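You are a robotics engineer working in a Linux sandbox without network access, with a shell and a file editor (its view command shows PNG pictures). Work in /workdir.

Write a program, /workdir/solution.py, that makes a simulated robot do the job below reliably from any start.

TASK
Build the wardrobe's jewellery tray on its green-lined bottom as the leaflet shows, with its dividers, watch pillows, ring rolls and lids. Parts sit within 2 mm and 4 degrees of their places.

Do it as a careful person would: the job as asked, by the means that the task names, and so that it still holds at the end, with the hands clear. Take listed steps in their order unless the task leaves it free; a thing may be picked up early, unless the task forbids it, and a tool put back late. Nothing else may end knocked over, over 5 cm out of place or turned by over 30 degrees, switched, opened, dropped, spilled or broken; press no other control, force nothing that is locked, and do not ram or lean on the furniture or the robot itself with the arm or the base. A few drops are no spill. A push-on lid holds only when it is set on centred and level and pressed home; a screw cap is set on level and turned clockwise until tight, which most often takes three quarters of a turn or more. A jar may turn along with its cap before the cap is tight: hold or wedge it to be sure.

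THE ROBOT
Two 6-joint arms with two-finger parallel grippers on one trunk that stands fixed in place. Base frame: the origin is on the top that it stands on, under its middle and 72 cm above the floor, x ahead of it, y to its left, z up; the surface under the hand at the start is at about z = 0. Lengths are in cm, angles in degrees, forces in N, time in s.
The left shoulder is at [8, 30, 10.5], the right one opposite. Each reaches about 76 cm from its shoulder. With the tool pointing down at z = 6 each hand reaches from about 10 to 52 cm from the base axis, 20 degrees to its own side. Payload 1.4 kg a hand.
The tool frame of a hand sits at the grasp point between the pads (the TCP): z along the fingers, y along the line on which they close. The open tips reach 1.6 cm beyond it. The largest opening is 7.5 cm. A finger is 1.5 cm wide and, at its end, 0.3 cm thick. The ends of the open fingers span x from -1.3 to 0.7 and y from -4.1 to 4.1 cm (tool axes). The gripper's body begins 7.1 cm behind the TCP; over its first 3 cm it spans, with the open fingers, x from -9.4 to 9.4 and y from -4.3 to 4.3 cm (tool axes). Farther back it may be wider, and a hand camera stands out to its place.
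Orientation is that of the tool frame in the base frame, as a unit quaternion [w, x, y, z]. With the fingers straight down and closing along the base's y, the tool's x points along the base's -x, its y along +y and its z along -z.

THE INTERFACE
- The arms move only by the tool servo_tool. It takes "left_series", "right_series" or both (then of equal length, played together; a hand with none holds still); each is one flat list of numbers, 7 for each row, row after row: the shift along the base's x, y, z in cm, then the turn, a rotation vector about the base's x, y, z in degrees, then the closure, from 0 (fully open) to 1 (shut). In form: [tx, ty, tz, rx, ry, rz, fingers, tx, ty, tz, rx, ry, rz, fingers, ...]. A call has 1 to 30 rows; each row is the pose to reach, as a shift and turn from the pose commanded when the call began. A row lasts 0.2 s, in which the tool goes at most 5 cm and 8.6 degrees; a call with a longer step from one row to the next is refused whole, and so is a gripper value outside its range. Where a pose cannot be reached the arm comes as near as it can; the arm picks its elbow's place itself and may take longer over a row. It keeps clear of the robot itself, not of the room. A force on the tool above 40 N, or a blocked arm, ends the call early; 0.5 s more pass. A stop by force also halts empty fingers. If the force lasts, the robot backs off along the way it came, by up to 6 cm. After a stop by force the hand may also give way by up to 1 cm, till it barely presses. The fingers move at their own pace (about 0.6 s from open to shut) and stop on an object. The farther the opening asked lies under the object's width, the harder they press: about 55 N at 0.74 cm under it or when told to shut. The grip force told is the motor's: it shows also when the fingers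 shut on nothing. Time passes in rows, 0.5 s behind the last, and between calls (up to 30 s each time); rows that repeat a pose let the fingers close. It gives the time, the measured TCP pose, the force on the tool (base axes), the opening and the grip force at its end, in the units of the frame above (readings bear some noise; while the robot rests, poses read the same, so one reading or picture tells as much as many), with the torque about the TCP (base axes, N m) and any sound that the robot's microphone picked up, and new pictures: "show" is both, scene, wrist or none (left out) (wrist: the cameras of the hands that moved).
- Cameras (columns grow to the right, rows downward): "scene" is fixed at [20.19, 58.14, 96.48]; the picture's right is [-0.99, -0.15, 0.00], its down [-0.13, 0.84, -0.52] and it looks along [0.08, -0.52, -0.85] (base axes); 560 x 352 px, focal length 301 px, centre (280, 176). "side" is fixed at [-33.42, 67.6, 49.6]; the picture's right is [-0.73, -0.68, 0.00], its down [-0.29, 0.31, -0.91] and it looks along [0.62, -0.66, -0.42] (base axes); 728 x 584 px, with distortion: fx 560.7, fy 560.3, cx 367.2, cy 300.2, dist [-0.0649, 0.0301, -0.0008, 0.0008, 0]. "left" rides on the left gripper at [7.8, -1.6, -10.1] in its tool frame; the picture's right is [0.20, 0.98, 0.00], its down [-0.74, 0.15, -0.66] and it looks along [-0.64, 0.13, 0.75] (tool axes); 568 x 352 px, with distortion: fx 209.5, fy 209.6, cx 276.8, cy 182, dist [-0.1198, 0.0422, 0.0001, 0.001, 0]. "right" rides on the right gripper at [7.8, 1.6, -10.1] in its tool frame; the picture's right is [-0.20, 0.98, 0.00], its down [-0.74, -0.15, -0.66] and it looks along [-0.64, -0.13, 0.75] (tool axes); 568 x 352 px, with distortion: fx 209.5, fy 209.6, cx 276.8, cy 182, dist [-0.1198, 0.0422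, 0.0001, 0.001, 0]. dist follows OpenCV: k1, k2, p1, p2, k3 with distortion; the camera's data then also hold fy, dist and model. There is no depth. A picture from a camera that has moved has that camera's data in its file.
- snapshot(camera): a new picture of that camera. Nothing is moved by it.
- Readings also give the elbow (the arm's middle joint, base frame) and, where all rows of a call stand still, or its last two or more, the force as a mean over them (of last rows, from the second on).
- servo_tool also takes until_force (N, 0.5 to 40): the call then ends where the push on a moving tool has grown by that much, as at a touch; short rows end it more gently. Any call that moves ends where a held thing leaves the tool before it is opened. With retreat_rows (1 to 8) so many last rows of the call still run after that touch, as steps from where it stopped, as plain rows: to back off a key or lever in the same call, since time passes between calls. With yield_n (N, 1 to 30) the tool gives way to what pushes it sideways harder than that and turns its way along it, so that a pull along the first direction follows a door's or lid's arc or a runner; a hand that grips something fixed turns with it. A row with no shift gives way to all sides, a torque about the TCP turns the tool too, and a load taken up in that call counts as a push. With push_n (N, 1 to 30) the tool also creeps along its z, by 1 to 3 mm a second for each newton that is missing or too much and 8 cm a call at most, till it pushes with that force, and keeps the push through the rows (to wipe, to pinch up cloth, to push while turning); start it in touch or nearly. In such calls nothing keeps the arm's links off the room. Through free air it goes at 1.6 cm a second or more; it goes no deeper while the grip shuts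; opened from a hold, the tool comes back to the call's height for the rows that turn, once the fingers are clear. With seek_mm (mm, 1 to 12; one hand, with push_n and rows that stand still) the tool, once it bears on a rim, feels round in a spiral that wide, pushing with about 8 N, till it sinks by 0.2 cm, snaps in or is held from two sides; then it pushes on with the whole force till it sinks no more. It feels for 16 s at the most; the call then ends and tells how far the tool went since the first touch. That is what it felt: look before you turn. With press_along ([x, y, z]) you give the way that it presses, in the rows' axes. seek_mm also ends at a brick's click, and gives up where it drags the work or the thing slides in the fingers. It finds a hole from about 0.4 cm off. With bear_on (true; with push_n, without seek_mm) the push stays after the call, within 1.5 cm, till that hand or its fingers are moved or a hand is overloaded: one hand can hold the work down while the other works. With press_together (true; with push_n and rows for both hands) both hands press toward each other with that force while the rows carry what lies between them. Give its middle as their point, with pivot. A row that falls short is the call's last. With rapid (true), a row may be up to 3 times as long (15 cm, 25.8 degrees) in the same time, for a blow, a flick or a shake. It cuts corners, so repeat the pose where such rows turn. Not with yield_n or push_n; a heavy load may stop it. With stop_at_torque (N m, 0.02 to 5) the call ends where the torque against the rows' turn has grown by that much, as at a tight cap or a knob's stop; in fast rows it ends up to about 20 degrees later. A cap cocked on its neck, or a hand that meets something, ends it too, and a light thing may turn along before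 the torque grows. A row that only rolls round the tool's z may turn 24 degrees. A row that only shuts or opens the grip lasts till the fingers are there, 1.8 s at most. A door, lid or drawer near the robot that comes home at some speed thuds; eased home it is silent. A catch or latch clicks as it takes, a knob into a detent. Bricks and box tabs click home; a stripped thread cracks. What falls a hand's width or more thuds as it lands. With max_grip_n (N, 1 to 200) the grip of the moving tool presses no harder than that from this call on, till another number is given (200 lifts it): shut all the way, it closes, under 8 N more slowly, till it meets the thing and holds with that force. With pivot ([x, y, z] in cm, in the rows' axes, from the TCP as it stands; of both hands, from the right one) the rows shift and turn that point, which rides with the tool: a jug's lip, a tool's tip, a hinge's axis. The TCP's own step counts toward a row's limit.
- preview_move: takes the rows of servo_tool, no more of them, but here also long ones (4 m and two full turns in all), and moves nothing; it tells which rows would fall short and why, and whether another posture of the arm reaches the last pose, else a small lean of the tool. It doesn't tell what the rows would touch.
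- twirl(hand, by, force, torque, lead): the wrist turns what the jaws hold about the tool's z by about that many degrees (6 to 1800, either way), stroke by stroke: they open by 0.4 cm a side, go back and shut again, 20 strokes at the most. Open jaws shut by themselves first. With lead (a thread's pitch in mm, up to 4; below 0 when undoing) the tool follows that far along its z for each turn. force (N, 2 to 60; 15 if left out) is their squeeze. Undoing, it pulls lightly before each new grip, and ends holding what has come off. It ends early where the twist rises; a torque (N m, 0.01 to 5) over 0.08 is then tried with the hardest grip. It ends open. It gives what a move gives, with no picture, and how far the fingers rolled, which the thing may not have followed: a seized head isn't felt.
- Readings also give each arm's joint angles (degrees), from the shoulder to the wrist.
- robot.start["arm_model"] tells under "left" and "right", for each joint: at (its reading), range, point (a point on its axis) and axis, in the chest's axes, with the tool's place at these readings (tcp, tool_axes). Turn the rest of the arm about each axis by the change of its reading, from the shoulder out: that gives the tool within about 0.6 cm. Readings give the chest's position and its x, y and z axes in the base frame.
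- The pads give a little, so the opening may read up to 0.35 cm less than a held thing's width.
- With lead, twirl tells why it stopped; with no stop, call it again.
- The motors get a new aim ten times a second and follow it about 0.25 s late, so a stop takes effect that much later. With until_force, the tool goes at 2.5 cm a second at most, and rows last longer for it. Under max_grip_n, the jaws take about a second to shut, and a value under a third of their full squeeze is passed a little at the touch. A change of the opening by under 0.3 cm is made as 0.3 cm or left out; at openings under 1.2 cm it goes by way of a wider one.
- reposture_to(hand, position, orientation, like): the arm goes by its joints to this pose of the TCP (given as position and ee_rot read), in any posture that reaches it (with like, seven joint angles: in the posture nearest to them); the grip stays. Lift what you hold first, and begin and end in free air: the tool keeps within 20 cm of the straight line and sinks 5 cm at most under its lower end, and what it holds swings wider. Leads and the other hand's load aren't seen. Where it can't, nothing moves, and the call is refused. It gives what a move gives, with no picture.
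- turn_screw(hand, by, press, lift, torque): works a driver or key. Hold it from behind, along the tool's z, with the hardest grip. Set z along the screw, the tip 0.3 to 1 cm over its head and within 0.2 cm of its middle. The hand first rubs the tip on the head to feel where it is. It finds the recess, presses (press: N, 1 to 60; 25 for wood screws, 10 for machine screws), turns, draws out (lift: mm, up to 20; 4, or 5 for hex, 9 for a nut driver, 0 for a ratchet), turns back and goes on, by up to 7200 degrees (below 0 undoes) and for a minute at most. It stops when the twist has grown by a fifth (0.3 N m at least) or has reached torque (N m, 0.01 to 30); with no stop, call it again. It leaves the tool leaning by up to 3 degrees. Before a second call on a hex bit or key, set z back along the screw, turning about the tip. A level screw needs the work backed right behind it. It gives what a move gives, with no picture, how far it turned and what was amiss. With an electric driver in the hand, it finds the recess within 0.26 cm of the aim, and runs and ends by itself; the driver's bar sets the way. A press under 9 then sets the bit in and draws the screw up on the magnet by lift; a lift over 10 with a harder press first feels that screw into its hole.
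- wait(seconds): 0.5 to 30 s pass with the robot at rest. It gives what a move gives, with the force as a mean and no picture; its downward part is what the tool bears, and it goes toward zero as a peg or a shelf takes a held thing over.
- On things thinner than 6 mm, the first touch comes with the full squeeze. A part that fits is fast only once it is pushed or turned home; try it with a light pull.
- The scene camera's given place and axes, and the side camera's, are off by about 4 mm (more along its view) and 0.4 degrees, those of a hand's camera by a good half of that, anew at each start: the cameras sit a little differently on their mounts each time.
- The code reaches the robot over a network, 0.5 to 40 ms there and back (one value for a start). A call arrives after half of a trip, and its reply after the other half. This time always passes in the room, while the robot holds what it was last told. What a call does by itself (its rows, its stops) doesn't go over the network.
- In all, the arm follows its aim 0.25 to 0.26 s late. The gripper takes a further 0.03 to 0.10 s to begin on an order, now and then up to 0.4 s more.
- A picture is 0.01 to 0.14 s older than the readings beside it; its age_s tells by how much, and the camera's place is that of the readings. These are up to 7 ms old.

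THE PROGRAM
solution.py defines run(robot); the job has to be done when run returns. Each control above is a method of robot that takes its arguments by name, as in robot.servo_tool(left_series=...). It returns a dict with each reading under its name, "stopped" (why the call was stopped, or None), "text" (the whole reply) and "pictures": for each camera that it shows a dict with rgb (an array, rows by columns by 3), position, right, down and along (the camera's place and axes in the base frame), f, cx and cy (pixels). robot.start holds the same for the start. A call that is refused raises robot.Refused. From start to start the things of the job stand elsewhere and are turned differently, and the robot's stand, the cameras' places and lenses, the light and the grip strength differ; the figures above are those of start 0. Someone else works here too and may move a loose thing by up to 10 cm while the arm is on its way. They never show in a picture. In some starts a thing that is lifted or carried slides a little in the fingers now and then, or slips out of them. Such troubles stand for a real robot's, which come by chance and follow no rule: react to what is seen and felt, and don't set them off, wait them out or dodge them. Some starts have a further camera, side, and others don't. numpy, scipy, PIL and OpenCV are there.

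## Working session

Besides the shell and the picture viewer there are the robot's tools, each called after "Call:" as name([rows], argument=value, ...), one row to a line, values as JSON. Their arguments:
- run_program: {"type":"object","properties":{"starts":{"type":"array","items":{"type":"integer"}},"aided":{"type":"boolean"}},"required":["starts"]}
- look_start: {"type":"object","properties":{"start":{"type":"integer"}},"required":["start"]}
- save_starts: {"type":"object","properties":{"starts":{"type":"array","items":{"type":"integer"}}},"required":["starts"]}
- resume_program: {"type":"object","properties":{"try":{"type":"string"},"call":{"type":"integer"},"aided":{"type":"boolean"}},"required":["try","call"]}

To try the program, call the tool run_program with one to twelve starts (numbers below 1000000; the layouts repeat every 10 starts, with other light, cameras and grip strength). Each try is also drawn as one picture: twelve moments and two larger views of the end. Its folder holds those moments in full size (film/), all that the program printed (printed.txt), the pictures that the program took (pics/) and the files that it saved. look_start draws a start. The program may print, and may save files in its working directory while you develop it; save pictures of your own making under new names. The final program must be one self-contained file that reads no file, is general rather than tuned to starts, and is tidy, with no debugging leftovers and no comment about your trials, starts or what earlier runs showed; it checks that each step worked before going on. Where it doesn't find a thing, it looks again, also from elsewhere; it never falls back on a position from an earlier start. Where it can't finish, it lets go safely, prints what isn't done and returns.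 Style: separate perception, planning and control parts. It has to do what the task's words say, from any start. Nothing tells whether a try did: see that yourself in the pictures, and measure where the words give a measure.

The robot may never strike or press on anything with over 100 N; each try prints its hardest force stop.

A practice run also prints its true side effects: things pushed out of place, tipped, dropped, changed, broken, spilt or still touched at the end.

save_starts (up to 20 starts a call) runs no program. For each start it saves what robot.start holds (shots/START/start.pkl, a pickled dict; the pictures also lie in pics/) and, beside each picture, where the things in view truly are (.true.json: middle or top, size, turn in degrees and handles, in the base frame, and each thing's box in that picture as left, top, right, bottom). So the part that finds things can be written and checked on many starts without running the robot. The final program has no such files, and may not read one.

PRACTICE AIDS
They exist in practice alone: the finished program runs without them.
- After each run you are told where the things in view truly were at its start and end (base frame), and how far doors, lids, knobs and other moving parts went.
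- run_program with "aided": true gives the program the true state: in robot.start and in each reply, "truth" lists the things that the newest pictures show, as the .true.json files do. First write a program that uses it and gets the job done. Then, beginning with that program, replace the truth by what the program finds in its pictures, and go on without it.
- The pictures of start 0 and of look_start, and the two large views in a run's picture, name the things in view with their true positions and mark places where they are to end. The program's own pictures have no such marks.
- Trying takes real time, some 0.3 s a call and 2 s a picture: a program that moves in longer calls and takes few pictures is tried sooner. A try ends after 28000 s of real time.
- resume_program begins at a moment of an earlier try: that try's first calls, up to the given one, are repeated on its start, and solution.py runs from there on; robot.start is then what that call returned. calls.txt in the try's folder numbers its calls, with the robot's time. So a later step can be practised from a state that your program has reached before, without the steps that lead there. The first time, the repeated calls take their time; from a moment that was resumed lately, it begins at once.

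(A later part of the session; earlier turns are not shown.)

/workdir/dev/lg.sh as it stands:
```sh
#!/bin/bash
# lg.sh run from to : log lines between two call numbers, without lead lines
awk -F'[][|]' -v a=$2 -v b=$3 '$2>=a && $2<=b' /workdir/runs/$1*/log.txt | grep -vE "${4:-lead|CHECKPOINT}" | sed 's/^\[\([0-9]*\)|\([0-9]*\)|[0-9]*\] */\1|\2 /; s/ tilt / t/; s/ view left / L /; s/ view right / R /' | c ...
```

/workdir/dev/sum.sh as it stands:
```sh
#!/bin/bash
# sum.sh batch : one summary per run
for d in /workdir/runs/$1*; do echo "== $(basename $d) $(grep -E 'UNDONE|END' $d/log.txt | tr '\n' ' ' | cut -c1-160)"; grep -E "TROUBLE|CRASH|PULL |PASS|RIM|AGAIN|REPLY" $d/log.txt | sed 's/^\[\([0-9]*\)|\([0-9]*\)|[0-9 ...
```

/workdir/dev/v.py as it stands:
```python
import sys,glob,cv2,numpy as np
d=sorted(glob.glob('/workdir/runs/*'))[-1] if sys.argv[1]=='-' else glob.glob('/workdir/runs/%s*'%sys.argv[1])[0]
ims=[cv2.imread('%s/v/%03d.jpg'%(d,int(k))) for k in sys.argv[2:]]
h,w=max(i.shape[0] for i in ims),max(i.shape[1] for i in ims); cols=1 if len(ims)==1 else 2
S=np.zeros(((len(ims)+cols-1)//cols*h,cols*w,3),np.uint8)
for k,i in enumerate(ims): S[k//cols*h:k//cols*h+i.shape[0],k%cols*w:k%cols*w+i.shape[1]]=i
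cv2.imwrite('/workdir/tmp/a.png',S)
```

Call:
run_program(starts=[80,81,82,83,84,85,86,87,88,89], aided=true)

```text
start 80: the program ran to its end; ended at 1188 s after 489 calls; force stops 0; side effects: none; picture: runs/028_start80/film.png
truly, at the start (base frame, cm): lined tray bottom middle [24.9, -1.6, 1.2], turned -160.0 degrees; long tray wall middle [22.2, 34.3, 3.2], turned -83.0 degrees; short tray wall middle [27.6, -24.2, 3.2], turned -179.0 degrees; long divider middle [31.1, 35.4, 2.7], turned -83.0 degrees; short divider middle [27.7, -33.2, 2.7], turned 1.0 degrees; watch pillow middle [55.3, 31.2, 1.9], turned -100.0 degrees; ring roll middle [29.1, -53.5, 1.6], turned -97.0 degrees; cell lid middle [42.7, -24.0, 1.3], turned -95.0 degrees; long tray wall middle [26.6, 34.9, 3.2], turned 97.0 degrees; short tray wall middle [27.6, -28.7, 3.2], turned 1.0 degrees; long divider middle [35.6, 36.0, 2.7], turned -83.0 degrees; short divider middle [27.7, -37.7, 2.7], turned 1.0 degrees; watch pillow middle [53.1, 7.4, 1.9], turned 46.0 degrees; ring roll middle [34.7, -51.8, 1.6], turned -85.0 degrees; cell lid middle [41.3, -45.9, 1.3], turned 100.0 degrees; long board holder middle [28.9, 35.1, 1.1], turned -83.0 degrees
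truly, at the end (base frame, cm): lined tray bottom middle [24.8, -1.6, 1.2], turned -160.0 degrees; long tray wall middle [21.7, 6.8, 3.5], turned -160.0 degrees; short tray wall middle [13.2, -5.9, 3.5], turned -70.0 degrees; long divider middle [25.9, -4.3, 3.0], turned -160.0 degrees; short divider middle [20.9, -3.0, 3.0], turned 110.0 degrees; watch pillow middle [17.2, -4.5, 3.1], turned 20.0 degrees; ring roll middle [25.3, -2.7, 2.8], turned 21.0 degrees; cell lid middle [26.9, -6.9, 5.5], turned 21.0 degrees; long tray wall middle [27.9, -9.9, 3.5], turned 20.0 degrees; short tray wall middle [36.5, 2.7, 3.5], turned 110.0 degrees; long divider middle [23.8, 1.1, 3.0], turned -160.0 degrees; short divider middle [28.8, -0.1, 3.0], turned 110.0 degrees; watch pillow middle [32.6, 1.2, 3.1], turned 20.0 degrees; ring roll middle [24.3, -0.4, 2.8], turned 20.0 degrees; cell lid middle [22.8, 3.9, 5.5], turned -160.0 degrees; long board holder middle [28.8, 35.1, 1.1], turned -83.0 degrees
Trouble: the lid is not where it was.
undone [] troubles 1

start 81: the program ran to its end; ended at 1167 s after 476 calls; force stops 0; side effects: none; picture: runs/028_start81/film.png
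truly, at the start (base frame, cm): lined tray bottom middle [32.5, -9.0, 1.2], turned -176.0 degrees; long tray wall middle [24.7, 20.0, 3.2], turned -97.0 degrees; short tray wall middle [30.7, -38.5, 3.2], turned 177.0 degrees; long divider middle [33.6, 18.9, 2.7], turned -97.0 degrees; short divider middle [30.3, -47.5, 2.7], turned -3.0 degrees; watch pillow middle [59.2, 19.2, 1.9], turned 81.0 degrees; ring roll middle [12.1, -47.8, 1.6], turned -161.0 degrees; cell lid middle [45.0, -41.1, 1.3], turned -83.0 degrees; long tray wall middle [12.0, 5.3, 2.3], turned 72.0 degrees; short tray wall middle [30.5, -43.0, 3.2], turned -3.0 degrees; long divider middle [38.1, 18.3, 2.7], turned -97.0 degrees; short divider middle [30.1, -52.0, 2.7], turned -3.0 degrees; watch pillow middle [57.3, 7.8, 1.9], turned -148.0 degrees; ring roll middle [13.1, -59.1, 1.6], turned -105.0 degrees; cell lid middle [25.4, -68.8, 1.3], turned 177.0 degrees; long board holder middle [31.4, 19.1, 1.1], turned -97.0 degrees
truly, at the end (base frame, cm): lined tray bottom middle [32.5, -9.0, 1.2], turned -176.0 degrees; long tray wall middle [33.1, -17.9, 3.5], turned 4.0 degrees; short tray wall middle [20.1, -9.9, 3.5], turned -86.0 degrees; long divider middle [32.3, -6.1, 3.0], turned 4.0 degrees; short divider middle [28.3, -9.3, 3.0], turned 94.0 degrees; watch pillow middle [40.7, -8.3, 3.1], turned 4.0 degrees; ring roll middle [32.4, -7.8, 2.8], turned 3.0 degrees; cell lid middle [32.9, -14.8, 5.5], turned 4.0 degrees; long tray wall middle [31.8, -0.1, 3.5], turned -176.0 degrees; short tray wall middle [44.9, -8.1, 3.5], turned 94.0 degrees; long divider middle [32.7, -11.9, 3.0], turned 4.0 degrees; short divider middle [36.7, -8.7, 3.0], turned 94.0 degrees; watch pillow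 middle [24.4, -9.7, 3.1], turned -176.0 degrees; ring roll middle [32.6, -10.3, 2.8], turned 5.0 degrees; cell lid middle [32.0, -3.2, 5.5], turned -176.0 degrees; short board holder middle [30.4, -44.9, 1.1], turned -92.0 degrees
undone [] troubles 0

start 82: the program ran to its end; ended at 1100 s after 452 calls; force stops 0; side effects: none; picture: runs/028_start82/film.png
truly, at the start (base frame, cm): lined tray bottom middle [31.7, 13.2, 1.2], turned -93.0 degrees; long tray wall middle [15.1, 46.5, 2.3], turned -77.0 degrees; short tray wall middle [26.5, -7.1, 3.2], turned 180.0 degrees; long divider middle [36.6, 50.1, 2.7], turned -89.0 degrees; short divider middle [26.5, -16.1, 2.7], turned 0.0 degrees; watch pillow middle [62.9, 34.3, 1.9], turned 74.0 degrees; ring roll middle [12.5, 10.3, 1.6], turned -11.0 degrees; cell lid middle [55.6, 21.5, 1.3], turned -67.0 degrees; long tray wall middle [32.1, 50.0, 3.2], turned 91.0 degrees; short tray wall middle [26.5, -11.6, 3.2], turned 0.0 degrees; long divider middle [41.1, 50.2, 2.7], turned -89.0 degrees; short divider middle [26.5, -20.6, 2.7], turned 0.0 degrees; watch pillow middle [47.8, 32.7, 1.9], turned -19.0 degrees; ring roll middle [20.8, -29.8, 1.6], turned -95.0 degrees; cell lid middle [57.0, 9.9, 1.3], turned 91.0 degrees; long board holder middle [34.4, 50.0, 1.1], turned -89.0 degrees
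truly, at the end (base frame, cm): lined tray bottom middle [31.6, 13.2, 1.2], turned -93.0 degrees; long tray wall middle [40.5, 12.7, 3.5], turned 87.0 degrees; short tray wall middle [32.3, 25.6, 3.5], turned 177.0 degrees; long divider middle [28.7, 13.3, 3.0], turned 87.0 degrees; short divider middle [31.8, 17.4, 3.0], turned 177.0 degrees; watch pillow middle [31.0, 5.1, 3.1], turned 87.0 degrees; ring roll middle [30.4, 13.3, 2.8], turned -93.0 degrees; cell lid middle [37.4, 12.8, 5.5], turned -93.0 degrees; long tray wall middle [22.7, 13.7, 3.5], turned -93.0 degrees; short tray wall middle [30.9, 0.8, 3.5], turned -3.0 degrees; long divider middle [34.5, 13.0, 3.0], turned 87.0 degrees; short divider middle [31.3, 9.0, 3.0], turned -3.0 degrees; watch pillow middle [32.0, 21.3, 3.1], turned 87.0 degrees; ring roll middle [32.9, 13.2, 2.8], turned -93.0 degrees; cell lid middle [25.9, 13.5, 5.5], turned 87.0 degrees; long board holder middle [34.4, 50.0, 1.1], turned -89.0 degrees
truly, parts that move: brown sample box right back ear turns from 90 (shut) to 0 (open) degrees: 0 at the start, 0 to 0 on the way, 0 at the end
undone [] troubles 0

start 83: the program ran to its end; ended at 1127 s after 474 calls; force stops 0; side effects: none; picture: runs/028_start83/film.png
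truly, at the start (base frame, cm): lined tray bottom middle [28.9, -22.8, 1.2], turned -91.0 degrees; long tray wall middle [55.6, 9.7, 2.3], turned -87.0 degrees; short tray wall middle [22.4, -45.0, 3.2], turned -171.0 degrees; long divider middle [19.7, 9.1, 2.7], turned -102.0 degrees; short divider middle [23.8, -53.9, 2.7], turned 9.0 degrees; watch pillow middle [41.3, 14.2, 1.9], turned 116.0 degrees; ring roll middle [3.1, -48.2, 1.6], turned -49.0 degrees; cell lid middle [47.7, -25.2, 1.3], turned 75.0 degrees; long tray wall middle [15.3, 10.1, 3.2], turned 78.0 degrees; short tray wall middle [23.1, -49.5, 3.2], turned 9.0 degrees; long divider middle [24.1, 8.2, 2.7], turned -102.0 degrees; short divider middle [24.5, -58.3, 2.7], turned 9.0 degrees; watch pillow middle [4.6, -10.7, 1.9], turned 170.0 degrees; ring roll middle [24.2, -71.1, 1.6], turned -33.0 degrees; cell lid middle [37.6, -45.4, 1.3], turned -86.0 degrees; short board holder middle [23.5, -51.7, 1.1], turned -81.0 degrees
truly, at the end (base frame, cm): lined tray bottom middle [28.9, -22.8, 1.2], turned -91.0 degrees; long tray wall middle [20.0, -22.7, 3.5], turned -91.0 degrees; short tray wall middle [29.0, -10.4, 3.5], turned 179.0 degrees; long divider middle [31.8, -22.8, 3.0], turned -91.0 degrees; short divider middle [28.9, -27.0, 3.0], turned -1.0 degrees; watch pillow middle [28.9, -31.0, 3.1], turned -91.0 degrees; ring roll middle [30.2, -22.8, 2.8], turned 89.0 degrees; cell lid middle [23.1, -22.7, 5.5], turned 90.0 degrees; long tray wall middle [37.8, -22.9, 3.5], turned 89.0 degrees; short tray wall middle [28.8, -35.2, 3.5], turned -1.0 degrees; long divider middle [26.0, -22.8, 3.0], turned -91.0 degrees; short divider middle [29.0, -18.6, 3.0], turned -1.0 degrees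; watch pillow middle [28.9, -14.7, 3.1], turned -91.0 degrees; ring roll middle [27.6, -22.9, 2.8], turned 89.0 degrees; cell lid middle [34.7, -22.8, 5.5], turned -91.0 degrees; short board holder middle [23.3, -51.3, 1.1], turned -81.0 degrees
undone [] troubles 0

start 84: the program ran to its end; ended at 1304 s after 558 calls; force stops 0; side effects: none; picture: runs/028_start84/film.png
truly, at the start (base frame, cm): lined tray bottom middle [48.2, 24.6, 1.2], turned -169.0 degrees; long tray wall middle [14.0, 55.0, 3.2], turned -85.0 degrees; short tray wall middle [30.7, 2.2, 3.2], turned 176.0 degrees; long divider middle [23.0, 55.7, 2.7], turned -85.0 degrees; short divider middle [30.0, -6.7, 2.7], turned -4.0 degrees; watch pillow middle [37.9, 64.1, 1.9], turned 127.0 degrees; ring roll middle [28.4, -19.5, 1.6], turned 148.0 degrees; cell lid middle [14.1, 1.4, 1.3], turned 105.0 degrees; long tray wall middle [18.5, 55.3, 3.2], turned 95.0 degrees; short tray wall middle [30.3, -2.2, 3.2], turned -4.0 degrees; long divider middle [27.5, 56.1, 2.7], turned -85.0 degrees; short divider middle [29.7, -11.2, 2.7], turned -4.0 degrees; watch pillow middle [15.2, 19.8, 1.9], turned 97.0 degrees; ring roll middle [31.5, -27.4, 1.6], turned 20.0 degrees; cell lid middle [42.8, -10.1, 1.3], turned -93.0 degrees; leaflet middle [59.9, -10.0, 11.8], turned -90.0 degrees
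truly, at the end (base frame, cm): lined tray bottom middle [39.8, 24.3, 1.2], turned -170.0 degrees; long tray wall middle [38.3, 33.1, 3.5], turned -170.0 degrees; short tray wall middle [52.0, 26.4, 3.5], turned 100.0 degrees; long divider middle [39.3, 27.1, 3.0], turned -170.0 degrees; short divider middle [35.6, 23.6, 3.0], turned -80.0 degrees; watch pillow middle [31.8, 22.8, 3.1], turned -170.0 degrees; ring roll middle [39.7, 25.5, 2.8], turned -170.0 degrees; cell lid middle [38.8, 30.0, 5.5], turned -170.0 degrees; long tray wall middle [41.3, 15.5, 3.5], turned 10.0 degrees; short tray wall middle [27.6, 22.2, 3.5], turned -80.0 degrees; long divider middle [40.3, 21.4, 3.0], turned -170.0 degrees; short divider middle [44.0, 25.0, 3.0], turned -80.0 degrees; watch pillow middle [48.0, 25.7, 3.1], turned -171.0 degrees; ring roll middle [40.1, 23.0, 2.8], turned 10.0 degrees; cell lid middle [40.8, 18.6, 5.5], turned 10.0 degrees; long board holder middle [20.6, 55.5, 1.1], turned -85.0 degrees
Trouble: the bottom is not where it was.
Trouble: a ring roll does not lie in its place.
undone [] troubles 2

start 85: the program ran to its end; ended at 1207 s after 507 calls; force stops 0; side effects: none; picture: runs/028_start85/film.png
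truly, at the start (base frame, cm): lined tray bottom middle [31.9, 22.5, 1.2], turned -91.0 degrees; long tray wall middle [22.3, 54.4, 3.2], turned -87.0 degrees; short tray wall middle [36.0, -2.6, 3.2], turned 154.0 degrees; long divider middle [31.2, 54.9, 2.7], turned -87.0 degrees; short divider middle [32.0, -10.7, 2.7], turned -26.0 degrees; watch pillow middle [56.2, 55.5, 1.9], turned -123.0 degrees; ring roll middle [16.1, 16.5, 1.6], turned -71.0 degrees; cell lid middle [54.0, 25.8, 1.3], turned 145.0 degrees; long tray wall middle [5.8, 53.2, 2.3], turned 45.0 degrees; short tray wall middle [34.0, -6.6, 3.2], turned -26.0 degrees; long divider middle [35.7, 55.1, 2.7], turned -87.0 degrees; short divider middle [30.1, -14.7, 2.7], turned -26.0 degrees; watch pillow middle [53.5, 35.9, 1.9], turned -76.0 degrees; ring roll middle [21.2, -26.4, 1.6], turned 171.0 degrees; cell lid middle [41.5, -28.6, 1.3], turned 71.0 degrees; short board holder middle [33.0, -8.6, 1.1], turned -116.0 degrees
truly, at the end (base frame, cm): lined tray bottom middle [32.0, 22.5, 1.2], turned -91.0 degrees; long tray wall middle [40.9, 22.3, 3.5], turned 89.0 degrees; short tray wall middle [32.1, 34.9, 3.5], turned 179.0 degrees; long divider middle [34.9, 22.4, 3.0], turned 89.0 degrees; short divider middle [32.0, 26.7, 3.0], turned -1.0 degrees; watch pillow middle [31.9, 14.2, 3.1], turned 89.0 degrees; ring roll middle [33.2, 22.4, 2.8], turned -91.0 degrees; cell lid middle [26.1, 22.5, 5.5], turned 89.0 degrees; long tray wall middle [23.0, 22.6, 3.5], turned -91.0 degrees; short tray wall middle [31.8, 10.0, 3.5], turned -1.0 degrees; long divider middle [29.1, 22.5, 3.0], turned 89.0 degrees; short divider middle [31.9, 18.2, 3.0], turned -1.0 degrees; watch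 pillow middle [32.0, 30.6, 3.1], turned -91.0 degrees; ring roll middle [30.7, 22.5, 2.8], turned -91.0 degrees; cell lid middle [37.8, 22.4, 5.5], turned 89.0 degrees; long board holder middle [28.9, 54.7, 1.1], turned -87.0 degrees
Trouble: the ring roll is not where it was.
undone [] troubles 1

start 86: the program ran to its end; ended at 1238 s after 523 calls; force stops 0; side effects: none; picture: runs/028_start86/film.png
truly, at the start (base frame, cm): lined tray bottom middle [33.1, 22.5, 1.2], turned -90.0 degrees; long tray wall middle [4.0, 63.7, 0.6], turned -107.0 degrees; short tray wall middle [18.2, -0.2, 3.2], turned -162.0 degrees; long divider middle [17.1, 53.4, 2.7], turned -113.0 degrees; short divider middle [20.9, -8.8, 2.7], turned 18.0 degrees; watch pillow middle [51.7, 55.1, 1.9], turned 94.0 degrees; ring roll middle [7.6, 14.4, 1.6], turned -151.0 degrees; cell lid middle [44.7, 2.5, 1.3], turned -92.0 degrees; long tray wall middle [13.0, 55.2, 3.2], turned 67.0 degrees; short tray wall middle [19.6, -4.5, 3.2], turned 18.0 degrees; long divider middle [21.3, 51.7, 2.7], turned -113.0 degrees; short divider middle [22.3, -13.1, 2.7], turned 18.0 degrees; watch pillow middle [49.8, 42.2, 1.9], turned 2.0 degrees; ring roll middle [40.4, -23.4, 1.6], turned -69.0 degrees; cell lid middle [36.0, -8.7, 1.3], turned -77.0 degrees; short board holder middle [20.2, -6.7, 1.1], turned -72.0 degrees
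truly, at the end (base frame, cm): lined tray bottom middle [33.0, 22.5, 1.2], turned -90.0 degrees; long tray wall middle [41.9, 22.5, 3.5], turned 90.0 degrees; short tray wall middle [33.0, 34.9, 3.5], turned 180.0 degrees; long divider middle [35.9, 22.5, 3.0], turned 90.0 degrees; short divider middle [33.0, 26.7, 3.0], turned 180.0 degrees; watch pillow middle [33.1, 30.7, 3.1], turned 90.0 degrees; ring roll middle [34.3, 22.5, 2.8], turned -90.0 degrees; cell lid middle [27.2, 22.5, 5.5], turned -90.0 degrees; long tray wall middle [24.1, 22.6, 3.5], turned -90.0 degrees; short tray wall middle [33.0, 10.1, 3.5], turned 0.0 degrees; long divider middle [30.1, 22.5, 3.0], turned 90.0 degrees; short divider middle [33.0, 18.3, 3.0], turned 180.0 degrees; watch pillow middle [33.1, 14.2, 3.1], turned -90.0 degrees; ring roll middle [31.8, 22.5, 2.8], turned 90.0 degrees; cell lid middle [38.8, 22.5, 5.5], turned 90.0 degrees; long board holder middle [15.1, 54.3, 1.1], turned -113.0 degrees
undone [] troubles 0

start 87: the program ran to its end; ended at 1242 s after 527 calls; force stops 0; side effects: none; picture: runs/028_start87/film.png
truly, at the start (base frame, cm): lined tray bottom middle [40.6, 27.2, 1.2], turned 5.0 degrees; long tray wall middle [24.4, 55.3, 3.2], turned -91.0 degrees; short tray wall middle [30.1, 2.6, 3.2], turned -177.0 degrees; long divider middle [33.4, 55.2, 2.7], turned -91.0 degrees; short divider middle [30.5, -6.4, 2.7], turned 3.0 degrees; watch pillow middle [47.4, 43.9, 1.9], turned -162.0 degrees; ring roll middle [12.5, 7.3, 1.6], turned -129.0 degrees; cell lid middle [43.5, 3.0, 1.3], turned -90.0 degrees; long tray wall middle [4.4, 46.9, 2.3], turned 143.0 degrees; short tray wall middle [30.3, -1.9, 3.2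], turned 3.0 degrees; long divider middle [37.9, 55.1, 2.7], turned -91.0 degrees; short divider middle [30.7, -10.9, 2.7], turned 3.0 degrees; watch pillow middle [57.0, 56.4, 1.9], turned -31.0 degrees; ring roll middle [28.3, -30.1, 1.6], turned -122.0 degrees; cell lid middle [34.6, -21.2, 1.3], turned -179.0 degrees; long board holder middle [31.2, 55.2, 1.1], turned -91.0 degrees
truly, at the end (base frame, cm): lined tray bottom middle [40.6, 27.2, 1.2], turned 5.0 degrees; long tray wall middle [39.7, 36.1, 3.5], turned -175.0 degrees; short tray wall middle [28.2, 26.1, 3.5], turned -85.0 degrees; long divider middle [40.3, 30.1, 3.0], turned -175.0 degrees; short divider middle [36.4, 26.9, 3.0], turned -85.0 degrees; watch pillow middle [32.5, 26.6, 3.1], turned -175.0 degrees; ring roll middle [40.4, 28.5, 2.8], turned 4.0 degrees; cell lid middle [40.0, 33.0, 5.5], turned -175.0 degrees; long tray wall middle [41.4, 18.3, 3.5], turned 5.0 degrees; short tray wall middle [52.9, 28.4, 3.5], turned 95.0 degrees; long divider middle [40.8, 24.4, 3.0], turned -175.0 degrees; short divider middle [44.8, 27.6, 3.0], turned -85.0 degrees; watch pillow middle [48.8, 28.0, 3.1], turned 6.0 degrees; ring roll middle [40.6, 26.0, 2.8], turned 5.0 degrees; cell lid middle [41.2, 21.4, 5.5], turned 5.0 degrees; long board holder middle [31.2, 55.2, 1.1], turned -90.0 degrees
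undone [] troubles 0

start 88: the program ran to its end; ended at 1298 s after 559 calls; force stops 0; side effects: none; picture: runs/028_start88/film.png
truly, at the start (base frame, cm): lined tray bottom middle [26.5, 22.7, 1.2], turned 86.0 degrees; long tray wall middle [8.7, 52.5, 2.3], turned 55.0 degrees; short tray wall middle [25.9, 2.3, 3.2], turned -176.0 degrees; long divider middle [31.0, 56.9, 2.7], turned -98.0 degrees; short divider middle [26.4, -6.7, 2.7], turned 4.0 degrees; watch pillow middle [43.2, 55.2, 1.9], turned -92.0 degrees; ring roll middle [30.9, -23.0, 1.6], turned -39.0 degrees; cell lid middle [43.5, 3.0, 1.3], turned -90.0 degrees; long tray wall middle [53.4, 37.3, 2.3], turned 96.0 degrees; short tray wall middle [26.2, -2.2, 3.2], turned 4.0 degrees; long divider middle [35.4, 56.2, 2.7], turned -98.0 degrees; short divider middle [26.7, -11.2, 2.7], turned 4.0 degrees; watch pillow middle [60.9, 51.3, 1.9], turned -114.0 degrees; ring roll middle [41.9, -28.8, 1.6], turned -38.0 degrees; cell lid middle [43.4, -10.5, 1.3], turned -96.0 degrees; long board holder middle [28.7, 57.2, 1.1], turned -98.0 degrees
truly, at the end (base frame, cm): lined tray bottom middle [26.5, 22.7, 1.2], turned 86.0 degrees; long tray wall middle [35.4, 22.1, 3.5], turned 86.0 degrees; short tray wall middle [27.4, 35.1, 3.5], turned 176.0 degrees; long divider middle [29.4, 22.5, 3.0], turned 86.0 degrees; short divider middle [26.2, 18.5, 3.0], turned -4.0 degrees; watch pillow middle [26.0, 14.4, 3.1], turned 86.0 degrees; ring roll middle [27.8, 22.6, 2.8], turned 86.0 degrees; cell lid middle [32.3, 22.3, 5.5], turned -94.0 degrees; long tray wall middle [17.7, 23.4, 3.5], turned -94.0 degrees; short tray wall middle [25.6, 10.4, 3.5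], turned -4.0 degrees; long divider middle [23.6, 22.9, 3.0], turned 86.0 degrees; short divider middle [26.8, 26.9, 3.0], turned 176.0 degrees; watch pillow middle [27.2, 30.8, 3.1], turned 86.0 degrees; ring roll middle [25.3, 22.8, 2.8], turned 86.0 degrees; cell lid middle [20.8, 23.2, 5.5], turned -94.0 degrees; long board holder middle [28.7, 57.2, 1.1], turned -98.0 degrees
truly, parts that move: brown sample box right back ear turns from 90 (shut) to 0 (open) degrees: 0 at the start, 0 to 0 on the way, 0 at the end
Trouble: the long wall is not where it was.
undone [] troubles 1

start 89: the program ran to its end; ended at 1258 s after 536 calls; force stops 0; side effects: none; picture: runs/028_start89/film.png
truly, at the start (base frame, cm): lined tray bottom middle [29.0, 20.0, 1.2], turned 10.0 degrees; long tray wall middle [18.8, 54.4, 3.2], turned -86.0 degrees; short tray wall middle [23.7, -7.1, 3.2], turned 158.0 degrees; long divider middle [27.8, 55.1, 2.7], turned -86.0 degrees; short divider middle [20.2, -15.4, 2.7], turned -22.0 degrees; watch pillow middle [44.2, 57.1, 1.9], turned 3.0 degrees; ring roll middle [23.7, -33.7, 1.6], turned -156.0 degrees; cell lid middle [38.7, -2.1, 1.3], turned -90.0 degrees; long tray wall middle [1.6, 49.1, 2.3], turned 73.0 degrees; short tray wall middle [21.9, -11.2, 3.2], turned -22.0 degrees; long divider middle [32.3, 55.4, 2.7], turned -86.0 degrees; short divider middle [18.5, -19.6, 2.7], turned -22.0 degrees; watch pillow middle [49.4, 38.7, 1.9], turned 69.0 degrees; ring roll middle [36.7, -23.7, 1.6], turned 46.0 degrees; cell lid middle [38.6, -12.0, 1.3], turned -92.0 degrees; leaflet middle [56.3, -17.4, 11.8], turned -93.0 degrees
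truly, at the end (base frame, cm): lined tray bottom middle [28.9, 20.0, 1.2], turned 10.0 degrees; long tray wall middle [30.6, 11.2, 3.5], turned 10.0 degrees; short tray wall middle [41.2, 22.1, 3.5], turned 100.0 degrees; long divider middle [29.5, 17.1, 3.0], turned -170.0 degrees; short divider middle [24.8, 19.2, 3.0], turned -80.0 degrees; watch pillow middle [37.1, 21.3, 3.1], turned 10.0 degrees; ring roll middle [28.7, 21.2, 2.8], turned 10.0 degrees; cell lid middle [27.9, 25.7, 5.5], turned -170.0 degrees; long tray wall middle [27.4, 28.7, 3.5], turned -170.0 degrees; short tray wall middle [16.7, 17.8, 3.5], turned -80.0 degrees; long divider middle [28.4, 22.8, 3.0], turned -170.0 degrees; short divider middle [33.1, 20.7, 3.0], turned -80.0 degrees; watch pillow middle [20.9, 18.5, 3.1], turned 11.0 degrees; ring roll middle [29.3, 18.7, 2.8], turned -170.0 degrees; cell lid middle [29.9, 14.3, 5.5], turned 11.0 degrees; long board holder middle [25.5, 54.9, 1.1], turned -86.0 degrees
truly, parts that move: brown sample box right lid wing turns from 90 (shut) to 0 (open) degrees: 0 at the start, 0 to 0 on the way, 0 at the end
undone [] troubles 0
```

```bash
cd /workdir && ls runs/028_start84 && dev/sum.sh 028 20 && ls dev
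```

```text
calls.txt
cp
film
film.png
log.txt
pics
printed.txt
solution.py
v
== 028_start80 [489|191|1188] UNDONE [489|191|1188] END 1873s 
212|87 push_home 0 3.60 3.54 AGAIN;405|160 TROUBLE the lid is not where it was;
== 028_start81 [476|185|1167] UNDONE [476|185|1167] END 1881s 
183|74 RIM 1.60 1.21;183|74 start_far_end 0 1.99 0.01 AGAIN;188|76 push_home 0 4.60 4.26 AGAIN;408|161 lower 0 3.81 AGAIN;
== 028_start82 [452|176|1100] UNDONE [452|176|1100] END 1765s 

== 028_start83 [474|190|1127] UNDONE [474|190|1127] END 1852s 
89|40 start_near_end 0 -0.02 -0.96 AGAIN;96|43 start_near_end 1 -0.06 -1.14 AGAIN;108|48 push_home 0 0.84 0.73 AGAIN;163|69 start_near_end 0 -0.19 0.74 AGAIN;175|74 push_home 0 4.44 4.30 AGAIN;434|177 lower 0 0.65 AGAIN;
== 028_start84 [558|224|1304] UNDONE [558|224|1304] END 2138s 
104|46 PULL 48.08 24.28 1.14;119|53 TROUBLE the bottom is not where it was;305|128 lower 0 3.23 AGAIN;311|131 lower 1 2.99 AGAIN;331|139 TROUBLE a ring roll does not lie in its place;
== 028_start85 [507|198|1207] UNDONE [507|198|1207] END 1858s 
331|133 TROUBLE the ring roll is not where it was;
== 028_start86 [523|200|1238] UNDONE [523|200|1238] END 1919s 
43|21 start_near_end 0 0.02 -0.75 AGAIN;70|31 PASS 18.19 -1.62 24.00 stand;118|48 start_near_end 0 -0.00 -0.75 AGAIN;
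== 028_start87 [527|205|1242] UNDONE [527|205|1242] END 1907s 
201|82 push_home 0 4.60 4.30 AGAIN;232|94 push_home 0 4.58 4.26 AGAIN;
== 028_start88 [559|216|1298] UNDONE [559|216|1298] END 1976s 
67|31 TROUBLE the long wall is not where it was;94|42 PASS 18.19 -1.62 24.00 stand;
== 028_start89 [536|213|1258] UNDONE [536|213|1258] END 2002s 
62|30 start_near_end 0 0.17 -0.70 AGAIN;196|82 push_home 0 4.43 4.22 AGAIN;225|93 RIM 1.47 0.85;225|93 start_far_end 0 1.73 0.01 AGAIN;
aid.py
core0.py
cp.py
ed.py
geom.py
hooks.py
lg.sh
lib.py
mon.sh
run_aided.py
run_few.py
run_full.py
run_jam.py
run_prev.py
run_prev2.py
run_rim.py
run_survey.py
st1.py
sum.sh
t1.py
t10.py
t11.py
t12.py
t13.py
t14.py
t15.py
t16.py
t17.py
t18.py
t19.py
t2.py
t20.py
t21.py
t22.py
t23.py
t24.py
t25.py
t26.py
t27.py
t28.py
t29.py
t3.py
t30.py
t31.py
t32.py
t4.py
t40.py
t41.py
t42.py
t43.py
t44.py
t5.py
t50.py
t51.py
t52.py
t53.py
t54.py
t55.py
t56.py
t6.py
t7.py
t8.py
t9.py
v.py
```

```bash
cd /workdir && dev/lg.sh 028_start84 104 140 CHECKPOINT 190; echo; dev/lg.sh 028_start84 297 375 "CHECKPOINT" 190
```

```text
104|46 L swa  64/0.98,3/0.91 moved 0.02 0.1 T(0.2 0.3 -0.0 t1) |
104|46 PLACED lwa 0.04 ok; lwa 0.04 ok; swa 0.00 ok;
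104|46 PULL 48.08 24.28 1.14
106|47 L swa  95/0.91,7/0.95 moved 0.02 0.1 T(0.2 0.3 0.0 t1) |
107|47 lead 15  dq 0.01 -0.37 -0.39 0.19 0.06 -0.14 q 17 12 100 68 87 -60 F -2 1 0 w 3.45
108|48 L swa  110/0.84,6/0.95 moved 0.01 0.1 T(0.2 0.3 0.0 t1) |
109|48 lead 13  dq 0.11 -0.01 -0.16 0.00 -0.04 -0.09 q 18 14 105 61 87 -60 F -1 0 0 w 3.45
110|49 L swa  107/0.79,7/0.96 moved 0.01 0.1 T(0.2 0.3 0.0 t1) |
111|49 gripped 0.94
112|49 lead 14 T dq -0.38 0.44 -0.42 -2.79 0.53 -0.48 q 19 8 112 57 88 -58 F 5 -1 1 w 0.94
112|49 press 3.25
113|50 L bbo  214/0.91,6/0.17 moved 0.19 0.6 T(0.7 0.4 0.1 t0) | swa0.2
114|50 lead 14 T dq -0.50 0.47 -0.39 -2.80 0.58 -0.84 q 21 2 119 57 88 -57 F 3 1 0 w 0.94
114|50 press 3.31
115|51 L bbo  183/0.89,5/0.18 moved 0.06 0.5 T(0.8 0.3 0.0 t0) | swa0.5
116|51 lead 14 T dq -0.52 0.61 -0.36 -2.43 0.54 -1.09 q 24 -3 125 57 88 -54 F 4 1 0 w 0.94
116|51 press 3.35
117|52 L bbo  164/0.96,5/0.19 moved 0.16 0.4 T(0.6 0.3 0.0 t0) | swa0.4
118|52 lead 7 T dq -0.30 0.63 -0.40 -2.25 0.65 -0.63 q 25 -5 126 58 88 -53 F 6 0 0 w 0.94
118|52 press 3.44
119|53 L bbo  177/0.94,8/0.19 149/0.95,6/0.73 moved 0.20 0.4 T(0.6 0.3 0.0 t0) | swa0.4
119|53 TROUBLE the bottom is not where it was
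120|53 lead 5 T dq 0.07 -0.01 -0.05 -0.18 0.10 -0.01 q 25 -5 126 58 88 -53 F 0 0 1 w 0.94
120|53 press 3.45
121|53 RECOVER
123|53 lead 7  dq 0.06 0.32 0.80 -0.53 0.07 0.29 q 25 -7 120 67 88 -53 F -1 1 -2 w 2.43
134|58 sift 5 LOST:bbo0.95/2748
134|58 sift 5
134|58 FOUND swa(31,2,3.1) ldi(23,55,2.7) ldi(27,56,2.7) sdi(30,-12,2.7) sdi(30,-7,2.7) rro(28,-20,1.7) rro(31,-28,1.7) wpi(38,64,1.9) wpi(15,19,1.9) lli(43,-10,1.3) lli(14,1,1.4) bbo(40,24,
134|58 PRESS short wall
137|59 L bbo  234/0.97,149/0.98 moved 0.01 0.1 T(0.2 0.3 -0.0 t0) |
138|59 lead 11  dq -0.33 0.20 0.18 -0.08 -0.09 0.01 q 24 -5 119 67 88 -54 F 0 0 0 w 0.00
139|60 L bbo  229/0.98,89/0.97 moved 0.01 0.0 T(0.2 0.3 -0.0 t0) |
140|60 lead 9  dq 0.07 0.10 -0.01 0.03 0.03 -0.09 q 24 -6 119 67 88 -54 F 0 1 -2 w 0.00

297|124 L rro H 34/0.99,7/0.99 moved 0.06 0.2 T(0.1 0.2 -0.1 t1) |
299|125 L rro H 38/0.91,7/0.69 moved 0.02 0.2 T(0.2 0.3 -0.0 t1) |
300|125 lead 12  dq 0.08 0.24 0.06 -0.12 -0.20 0.08 q 9 -1 118 35 97 19 F -2 0 -1 w 2.46
301|126 L rro H 32/0.86,7/0.99 moved 0.01 0.2 T(0.2 0.2 -0.1 t0) |
302|126 lead 9  dq -0.06 0.31 -0.13 -0.02 -0.04 -0.03 q 9 -1 118 35 97 19 F -1 0 -1 w 2.46
303|127 L rro H 32/0.82,6/0.99 moved 0.01 0.1 T(0.2 0.3 -0.1 t0) |
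304|127 lead 29 T dq 0.02 -2.35 -1.16 1.78 0.18 -0.13 q 9 -2 122 30 97 19 F -6 0 8 w 2.46
305|128 L rro H 33/0.78,3/0.67 moved 0.00 0.1 T(0.3 0.3 -0.0 t3) |
305|128 lower 0 3.23 AGAIN
306|128 lead 12  dq 0.03 0.12 0.25 -0.12 0.04 -0.01 q 9 -1 118 35 97 19 F 0 -1 1 w 2.46
307|129 L rro H 32/0.86,6/0.99 moved 0.01 0.1 T(0.2 0.3 -0.0 t0) |
308|129 lead 9  dq 0.00 -0.00 -0.17 0.16 -0.06 -0.11 q 8 -1 118 35 96 18 F 0 1 -2 w 2.46
309|130 L rro H 32/0.83,6/0.99 moved 0.00 0.1 T(0.2 0.3 -0.1 t1) |
310|130 lead 29 T dq 0.17 -2.83 -1.70 3.50 0.14 0.10 q 9 -2 123 29 97 19 F -4 1 12 w 2.46
311|131 L rro H 22/0.40,0/0.00 19/0.63,0/0.00 18/0.72,0/0.00 moved 0.41 2.8 T(0.4 0.3 -0.4 t13) |
311|131 lower 1 2.99 AGAIN
312|131 lead 13  dq 0.21 -0.02 -0.05 0.13 0.28 0.14 q 8 1 116 37 95 18 F -2 -1 -1 w 2.46
313|132 L rro H 30/0.79,8/0.95 moved 0.52 7.7 T(0.3 0.3 -0.1 t10) |
314|132 lead 11  dq -0.02 -0.24 0.20 -0.25 -0.11 -0.02 q 7 7 107 47 93 18 F -2 1 -2 w 2.46
315|133 L rro H 30/0.92,8/0.99 moved 0.01 0.3 T(0.3 0.3 -0.1 t2) |
316|133 lead 29 T dq 0.14 -3.91 -2.11 4.14 -0.39 0.19 q 7 6 112 40 92 18 F -7 0 15 w 2.46
317|134 L rro H 16/0.48,0/0.00 25/0.63,1/1.00 16/0.76,0/0.00 moved 0.44 5.1 T(0.4 0.3 -0.5 t16) |
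317|134 lower 2 3.01 ok
317|134 RELEASE ring roll -0.13 -0.18 2.57 1.66 -5.98 0.93
318|134 lead 7 T dq -0.00 -0.03 -0.04 -0.01 -0.04 -0.10 q 7 6 112 41 92 18 F -3 -1 0 w 2.46
320|134 lead 6  dq -0.29 0.36 0.43 -0.57 -0.06 -0.15 q 7 2 109 48 92 18 F 0 -1 -1 w 3.46
320|134 PRESS ring roll
322|135 L bbo  56/0.69,25/0.61 55/0.74,24/0.65 moved 0.04 0.1 T(0.1 0.3 -0.0 t0) | rro0.2
323|135 lead 11  dq -0.03 -0.15 -0.21 0.20 0.04 -0.01 q 4 24 83 73 88 17 F -2 0 0 w 0.00
324|136 L bbo  52/0.67,27/0.60 58/0.69,28/0.56 moved 0.02 0.0 T(0.2 0.3 -0.0 t0) | rro0.1
325|136 lead 18 T dq -0.03 -3.76 -2.67 3.35 -0.20 -0.17 q 4 22 88 67 88 16 F 2 0 17 w 0.00
325|136 press 6.21
326|137 L bbo  85/0.77,26/0.64 moved 0.00 0.1 T(0.2 0.3 -0.0 t0) | rro0.2
327|137 lead 8 T dq -0.19 -4.88 -3.27 4.45 -0.45 -0.13 q 4 21 89 66 88 16 F 0 1 22 w 0.00
327|137 press 6.12
328|138 L bbo  85/0.77,26/0.61 moved 0.02 0.0 T(0.1 0.3 -0.0 t0) | rro0.1
329|138 lead 8 T dq -0.17 -5.96 -3.95 5.83 -0.51 -0.23 q 4 21 90 65 87 16 F -1 0 26 w 0.00
329|138 press 6.05
330|139 L bbo  84/0.77,27/0.57 moved 0.00 0.0 T(0.1 0.3 -0.0 t0) | rro0.2
331|139 lead 9  dq -0.17 -0.79 0.95 -0.72 -0.36 0.28 q 4 24 84 72 88 17 F -5 1 -2 w 0.00
331|139 TROUBLE a ring roll does not lie in its place
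331|139 RECOVER
334|139 lead 7  dq -0.11 -0.10 0.56 -0.39 -0.02 0.10 q 4 25 74 82 88 17 F -4 -1 -2 w 1.00
346|144 sift 5 LOST:rro0.99/50
346|144 sift 5 LOST:rro0.42/81
346|144 sift 5
346|144 FOUND rro(39,25,4.8) rro(31,-28,1.7) wpi(38,64,1.8) wpi(15,19,1.9) lli(43,-10,1.4) lli(14,1,1.4) bbo(40,24,1.2) lho(20,55,1.2) sho(30,-5,1.1) lle(60,-10,11.8)
346|144 TAKE ring roll left 39.40 25.19 4.81 fit t16 at 0.00 0.00 3.05
348|145 L rro  44/0.75,7/0.82 moved 0.13 0.6 T(0.1 0.2 0.1 t17) |
349|145 lead 15  dq -0.13 -0.27 0.18 -0.17 -0.02 -0.17 q 9 9 103 54 96 21 F 2 1 1 w 4.50
350|146 L rro  52/0.74,10/0.72 moved 0.06 1.3 T(0.1 0.2 0.0 t17) |
351|146 lead 12  dq 0.07 0.10 -0.14 0.08 0.31 0.23 q 8 11 107 48 95 20 F -3 0 0 w 4.50
352|147 L rro  53/0.72,8/0.68 moved 0.04 0.6 T(0.1 0.2 0.0 t17) |
353|147 gripped 3.02
354|147 lead 10  dq -0.12 0.27 0.64 -0.56 0.00 -0.03 q 8 9 93 63 95 20 F -2 0 -2 w 2.50
355|148 L rro H 34/0.39,13/0.07 37/0.93,15/0.93 moved 0.65 2.6 T(0.3 0.2 -0.2 t19) |
357|149 L rro H 38/0.92,16/0.92 moved 0.06 0.7 T(0.2 0.2 -0.2 t5) |
358|149 lead 12  dq -0.02 0.05 -0.26 0.05 -0.05 -0.04 q 6 26 81 73 91 17 F 2 0 1 w 2.50
359|150 L rro H 38/0.92,16/0.83 moved 0.02 0.4 T(0.2 0.3 -0.2 t4) |
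360|150 lead 9  dq -0.14 0.05 0.15 -0.08 -0.15 -0.09 q 6 26 81 74 91 17 F -1 0 0 w 2.50
361|151 L rro H 37/0.97,15/0.94 moved 0.03 0.4 T(0.1 0.3 -0.1 t3) |
362|151 lead 29 T dq 0.00 -0.20 -0.29 0.31 -0.09 0.32 q 6 27 85 69 92 18 F 1 0 1 w 2.50
363|152 L rro H 31/0.87,8/0.66 moved 0.00 0.2 T(0.1 0.2 -0.2 t3) |
363|152 lower 0 1.57 ok
363|152 RELEASE ring roll -0.01 -0.01 1.55 -0.25 -0.09 0.32
364|152 lead 4 T dq 0.00 0.07 -0.09 -0.00 0.04 0.13 q 6 27 85 69 92 18 F 1 0 1 w 2.50
366|152 lead 6  dq -0.19 0.19 0.86 -0.65 -0.05 0.06 q 6 27 78 77 92 18 F -1 1 -3 w 3.48
366|152 PRESS ring roll
368|153 L bbo  117/0.73,27/0.56 moved 0.03 0.0 T(0.1 0.2 -0.0 t0) |
369|153 lead 11  dq 0.01 0.18 -0.06 0.05 0.03 -0.06 q 5 25 83 73 88 17 F -1 1 0 w 0.00
370|154 L bbo  111/0.76,24/0.61 moved 0.00 0.0 T(0.1 0.2 -0.0 t0) | rro0.5
371|154 lead 18 T dq 0.04 -1.28 -0.87 1.02 -0.06 -0.04 q 5 25 89 65 88 17 F -4 0 4 w 0.00
371|154 press 4.00
372|155 L bbo  99/0.68,25/0.58 98/0.68,25/0.56 moved 0.01 0.0 T(0.1 0.3 -0.0 t0) |
373|155 lead 7  dq 0.13 0.38 0.66 -0.54 -0.02 0.12 q 5 25 83 72 88 17 F -2 0 -1 w 0.00
373|155 PLACED lwa 0.04 ok; lwa 0.03 ok; swa 0.04 ok; swa 0.06 ok; ldi 0.07 ok; ldi 0.02 ok; sdi 0.06 ok; sdi 0.09 ok; rro 0.00 ok;
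373|155 TAKE ring roll right 31.35 -27.69 1.67 stand t0 at 0.00 0.00 3.05
```

```bash
cd /workdir && dev/lg.sh 028_start83 150 182 CHECKPOINT 190; echo; dev/lg.sh 028_start83 424 448 CHECKPOINT 190;  python dev/v.py 028_start83 67 68 69 70
```

```text
150|63 R swa  112/0.83,15/0.75 moved 0.02 0.1 T(0.1 0.3 0.0 t0) | sdi0.5
151|63 lead 12  dq 0.10 -0.36 0.19 -0.01 0.03 -0.03 q 37 -3 125 59 89 43 F 0 1 1 w 3.43
152|64 R swa  126/0.87,18/0.81 moved 0.02 0.2 T(0.1 0.3 0.0 t0) |
153|64 gripped 0.94
154|64 lead 10  dq -0.05 0.36 0.65 -0.51 -0.02 0.12 q 37 -6 112 75 89 43 F 0 1 -2 w 0.91
155|65 R swa H 63/0.79,12/0.51 moved 0.09 0.2 T(-0.1 0.3 -0.7 t5) |
157|66 R swa H 42/0.66,7/0.53 42/0.71,7/0.52 moved 0.08 0.1 T(-0.2 0.2 -0.6 t1) |
158|66 lead 12  dq 0.22 0.25 -0.08 0.16 -0.16 0.16 q -38 8 99 71 86 -42 F -3 -2 -4 w 0.91
159|67 R swa H 44/0.73,8/0.53 moved 0.02 0.1 T(-0.2 0.3 -0.6 t0) |
160|67 lead 9  dq -0.05 0.21 0.11 -0.03 0.05 -0.05 q -39 8 99 71 86 -43 F 1 2 0 w 0.91
161|68 R swa H 43/0.75,6/0.75 moved 0.02 0.0 T(-0.2 0.3 -0.7 t0) |
162|68 lead 29 T dq 0.10 -1.07 -1.12 1.33 0.22 0.02 q -39 7 102 67 86 -43 F 2 0 6 w 0.91
163|69 R swa H 43/0.63,6/0.52 43/0.68,6/0.59 46/0.85,8/0.89 moved 0.90 8.2 T(0.0 0.3 -0.1 t3) | lwa0.2
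163|69 start_near_end 0 -0.19 0.74 AGAIN
164|69 lead 12  dq -0.11 0.02 0.23 0.06 0.05 -0.08 q -42 2 104 65 81 -45 F 0 1 -1 w 0.91
165|70 R swa H 50/0.91,12/0.98 moved 0.03 0.1 T(0.1 0.3 -0.1 t5) |
166|70 lead 9  dq -0.07 0.03 0.11 -0.05 -0.01 -0.17 q -42 2 104 65 80 -45 F 0 0 -1 w 0.91
167|71 R swa H 51/0.90,13/0.98 moved 0.01 0.0 T(0.1 0.3 -0.1 t5) |
169|71 lead 56 T dq -0.07 -0.25 0.01 -0.07 -0.06 0.02 q -42 2 108 60 80 -45 F 1 2 0 w 0.91
170|72 R swa H 45/0.87,8/0.99 moved 0.01 0.0 T(0.0 0.3 -0.0 t5) |
170|72 start_near_end 1 1.32 -0.12 ok
172|72 lead 56 T dq -0.13 -0.57 -0.59 0.70 -0.14 -0.11 q -40 5 106 62 84 -43 F 0 1 1 w 0.91
173|73 R swa H 45/0.87,8/0.99 moved 0.01 0.0 T(0.1 0.3 0.1 t1) |
173|73 start_far_end 0 1.45 1.31 ok
174|73 lead 29 T dq 0.13 -0.94 -1.08 1.45 0.11 0.13 q -40 7 112 55 84 -43 F 1 0 4 w 0.91
175|74 R swa H 35/0.95,1/1.00 moved 0.01 0.0 T(0.0 0.3 0.0 t1) |
175|74 push_home 0 4.44 4.30 AGAIN
176|74 lead 29 T dq -0.07 -1.52 -1.31 1.87 -0.01 -0.06 q -40 6 112 55 84 -43 F -1 -1 6 w 0.91
177|75 R swa H 39/0.92,5/0.95 moved 0.04 0.1 T(-0.1 0.3 0.0 t1) |
177|75 push_home 1 4.56 4.34 ok
177|75 RELEASE short wall 0.09 -0.16 0.05 -0.74 -0.67 -0.02
178|75 lead 5 T dq 0.11 -0.01 -0.07 0.09 0.10 -0.02 q -40 6 112 55 84 -43 F 1 1 0 w 0.91
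180|75 lead 6  dq 0.14 0.40 0.26 -0.26 0.03 0.45 q -40 4 106 63 84 -44 F 0 0 -2 w 1.92

424|172 lead 10  dq 0.04 0.71 0.31 -0.21 -0.14 -0.28 q 31 25 81 76 88 -58 F 0 0 -2 w 1.15
425|173 R lli H 49/0.87,8/0.47 moved 0.04 0.2 T(0.1 0.2 -0.2 t1) |
427|174 R lli H 26/0.69,8/0.51 26/0.70,8/0.53 moved 0.01 0.1 T(0.0 0.2 -0.1 t1) | sdi0.2 sdi0.2 wpi0.4 bbo0.6
428|174 lead 12  dq -0.04 0.01 -0.21 0.00 -0.33 -0.18 q -6 5 108 68 89 -100 F 0 -1 0 w 1.15
429|175 R lli H 15/0.58,8/0.31 13/0.57,9/0.39 40/0.11,35/0.00 moved 0.01 0.1 T(-0.0 0.3 -0.1 t0) | sdi0.3 sdi0.2 wpi0.3
430|175 lead 9  dq 0.03 -0.05 0.30 -0.22 -0.05 0.04 q -6 5 108 68 89 -100 F 0 0 0 w 1.15
431|176 R lli H 26/0.78,8/0.37 26/0.79,8/0.38 51/0.28,36/0.00 moved 0.02 0.0 T(0.0 0.3 -0.1 t0) | sdi0.4 sdi0.2 wpi0.3 bbo0.5
433|176 lead 56 T dq 0.19 -1.10 -1.29 2.09 0.48 0.41 q -6 6 111 64 90 -100 F 0 0 6 w 1.15
434|177 R lli H 28/0.72,8/0.57 moved 0.01 0.0 T(0.0 -0.2 -0.1 t2) | lwa0.5 lli0.6
434|177 lower 0 0.65 AGAIN
435|177 lead 12  dq 0.12 0.15 0.18 0.17 -0.00 0.04 q -6 5 108 68 89 -100 F -1 0 -1 w 1.15
436|178 R lli H 30/0.73,8/0.38 57/0.76,37/0.66 moved 0.01 0.1 T(-0.0 0.3 -0.1 t1) | sdi0.4 sdi0.3 wpi0.2
437|178 lead 9  dq 0.05 0.24 -0.31 0.12 -0.03 -0.05 q -6 5 107 68 89 -100 F 0 0 -1 w 1.15
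438|179 R lli H 16/0.60,8/0.37 33/0.81,15/0.65 moved 0.09 0.2 T(-0.1 -0.2 -0.3 t1) | wpi0.5
440|179 lead 56 T dq 0.03 -0.89 -0.65 1.44 -0.18 0.25 q -6 6 111 64 89 -100 F -1 -1 4 w 1.15
441|180 R lli H 26/0.71,8/0.50 moved 0.07 0.3 T(-0.0 -0.0 -0.3 t0) | lwa0.5
441|180 lower 1 0.27 ok
441|180 RELEASE lid 0.13 -0.08 0.23 -0.18 0.36 0.08
442|180 lead 4 T dq 0.02 -0.01 -0.00 0.06 -0.39 0.17 q -6 6 111 64 89 -100 F 0 -2 0 w 1.15
444|180 lead 6  dq 0.12 0.00 0.57 -0.28 0.14 0.19 q -6 5 104 73 89 -100 F 0 -1 -1 w 2.16
446|181 R lli  55/0.85,21/0.87 moved 0.11 0.5 T(-0.0 0.2 -0.0 t0) | rro0.4 rro0.2 wpi0.6
446|181 PLACED lwa 0.06 ok; lwa 0.03 ok; swa 0.05 ok; swa 0.02 ok; ldi 0.08 ok; ldi 0.04 ok; sdi 0.06 ok; sdi 0.08 ok; rro 0.12 ok; rro 0.02 ok; wpi 0.04 ok; wpi 0.04 ok; lli 0.00 ok;
446|181 TAKE lid right 47.72 -25.43 1.34 fit t0 at 0.00 0.00 2.75
448|182 R lli  83/0.92,25/0.93 moved 0.05 0.1 T(0.0 0.3 -0.0 t0) |
```

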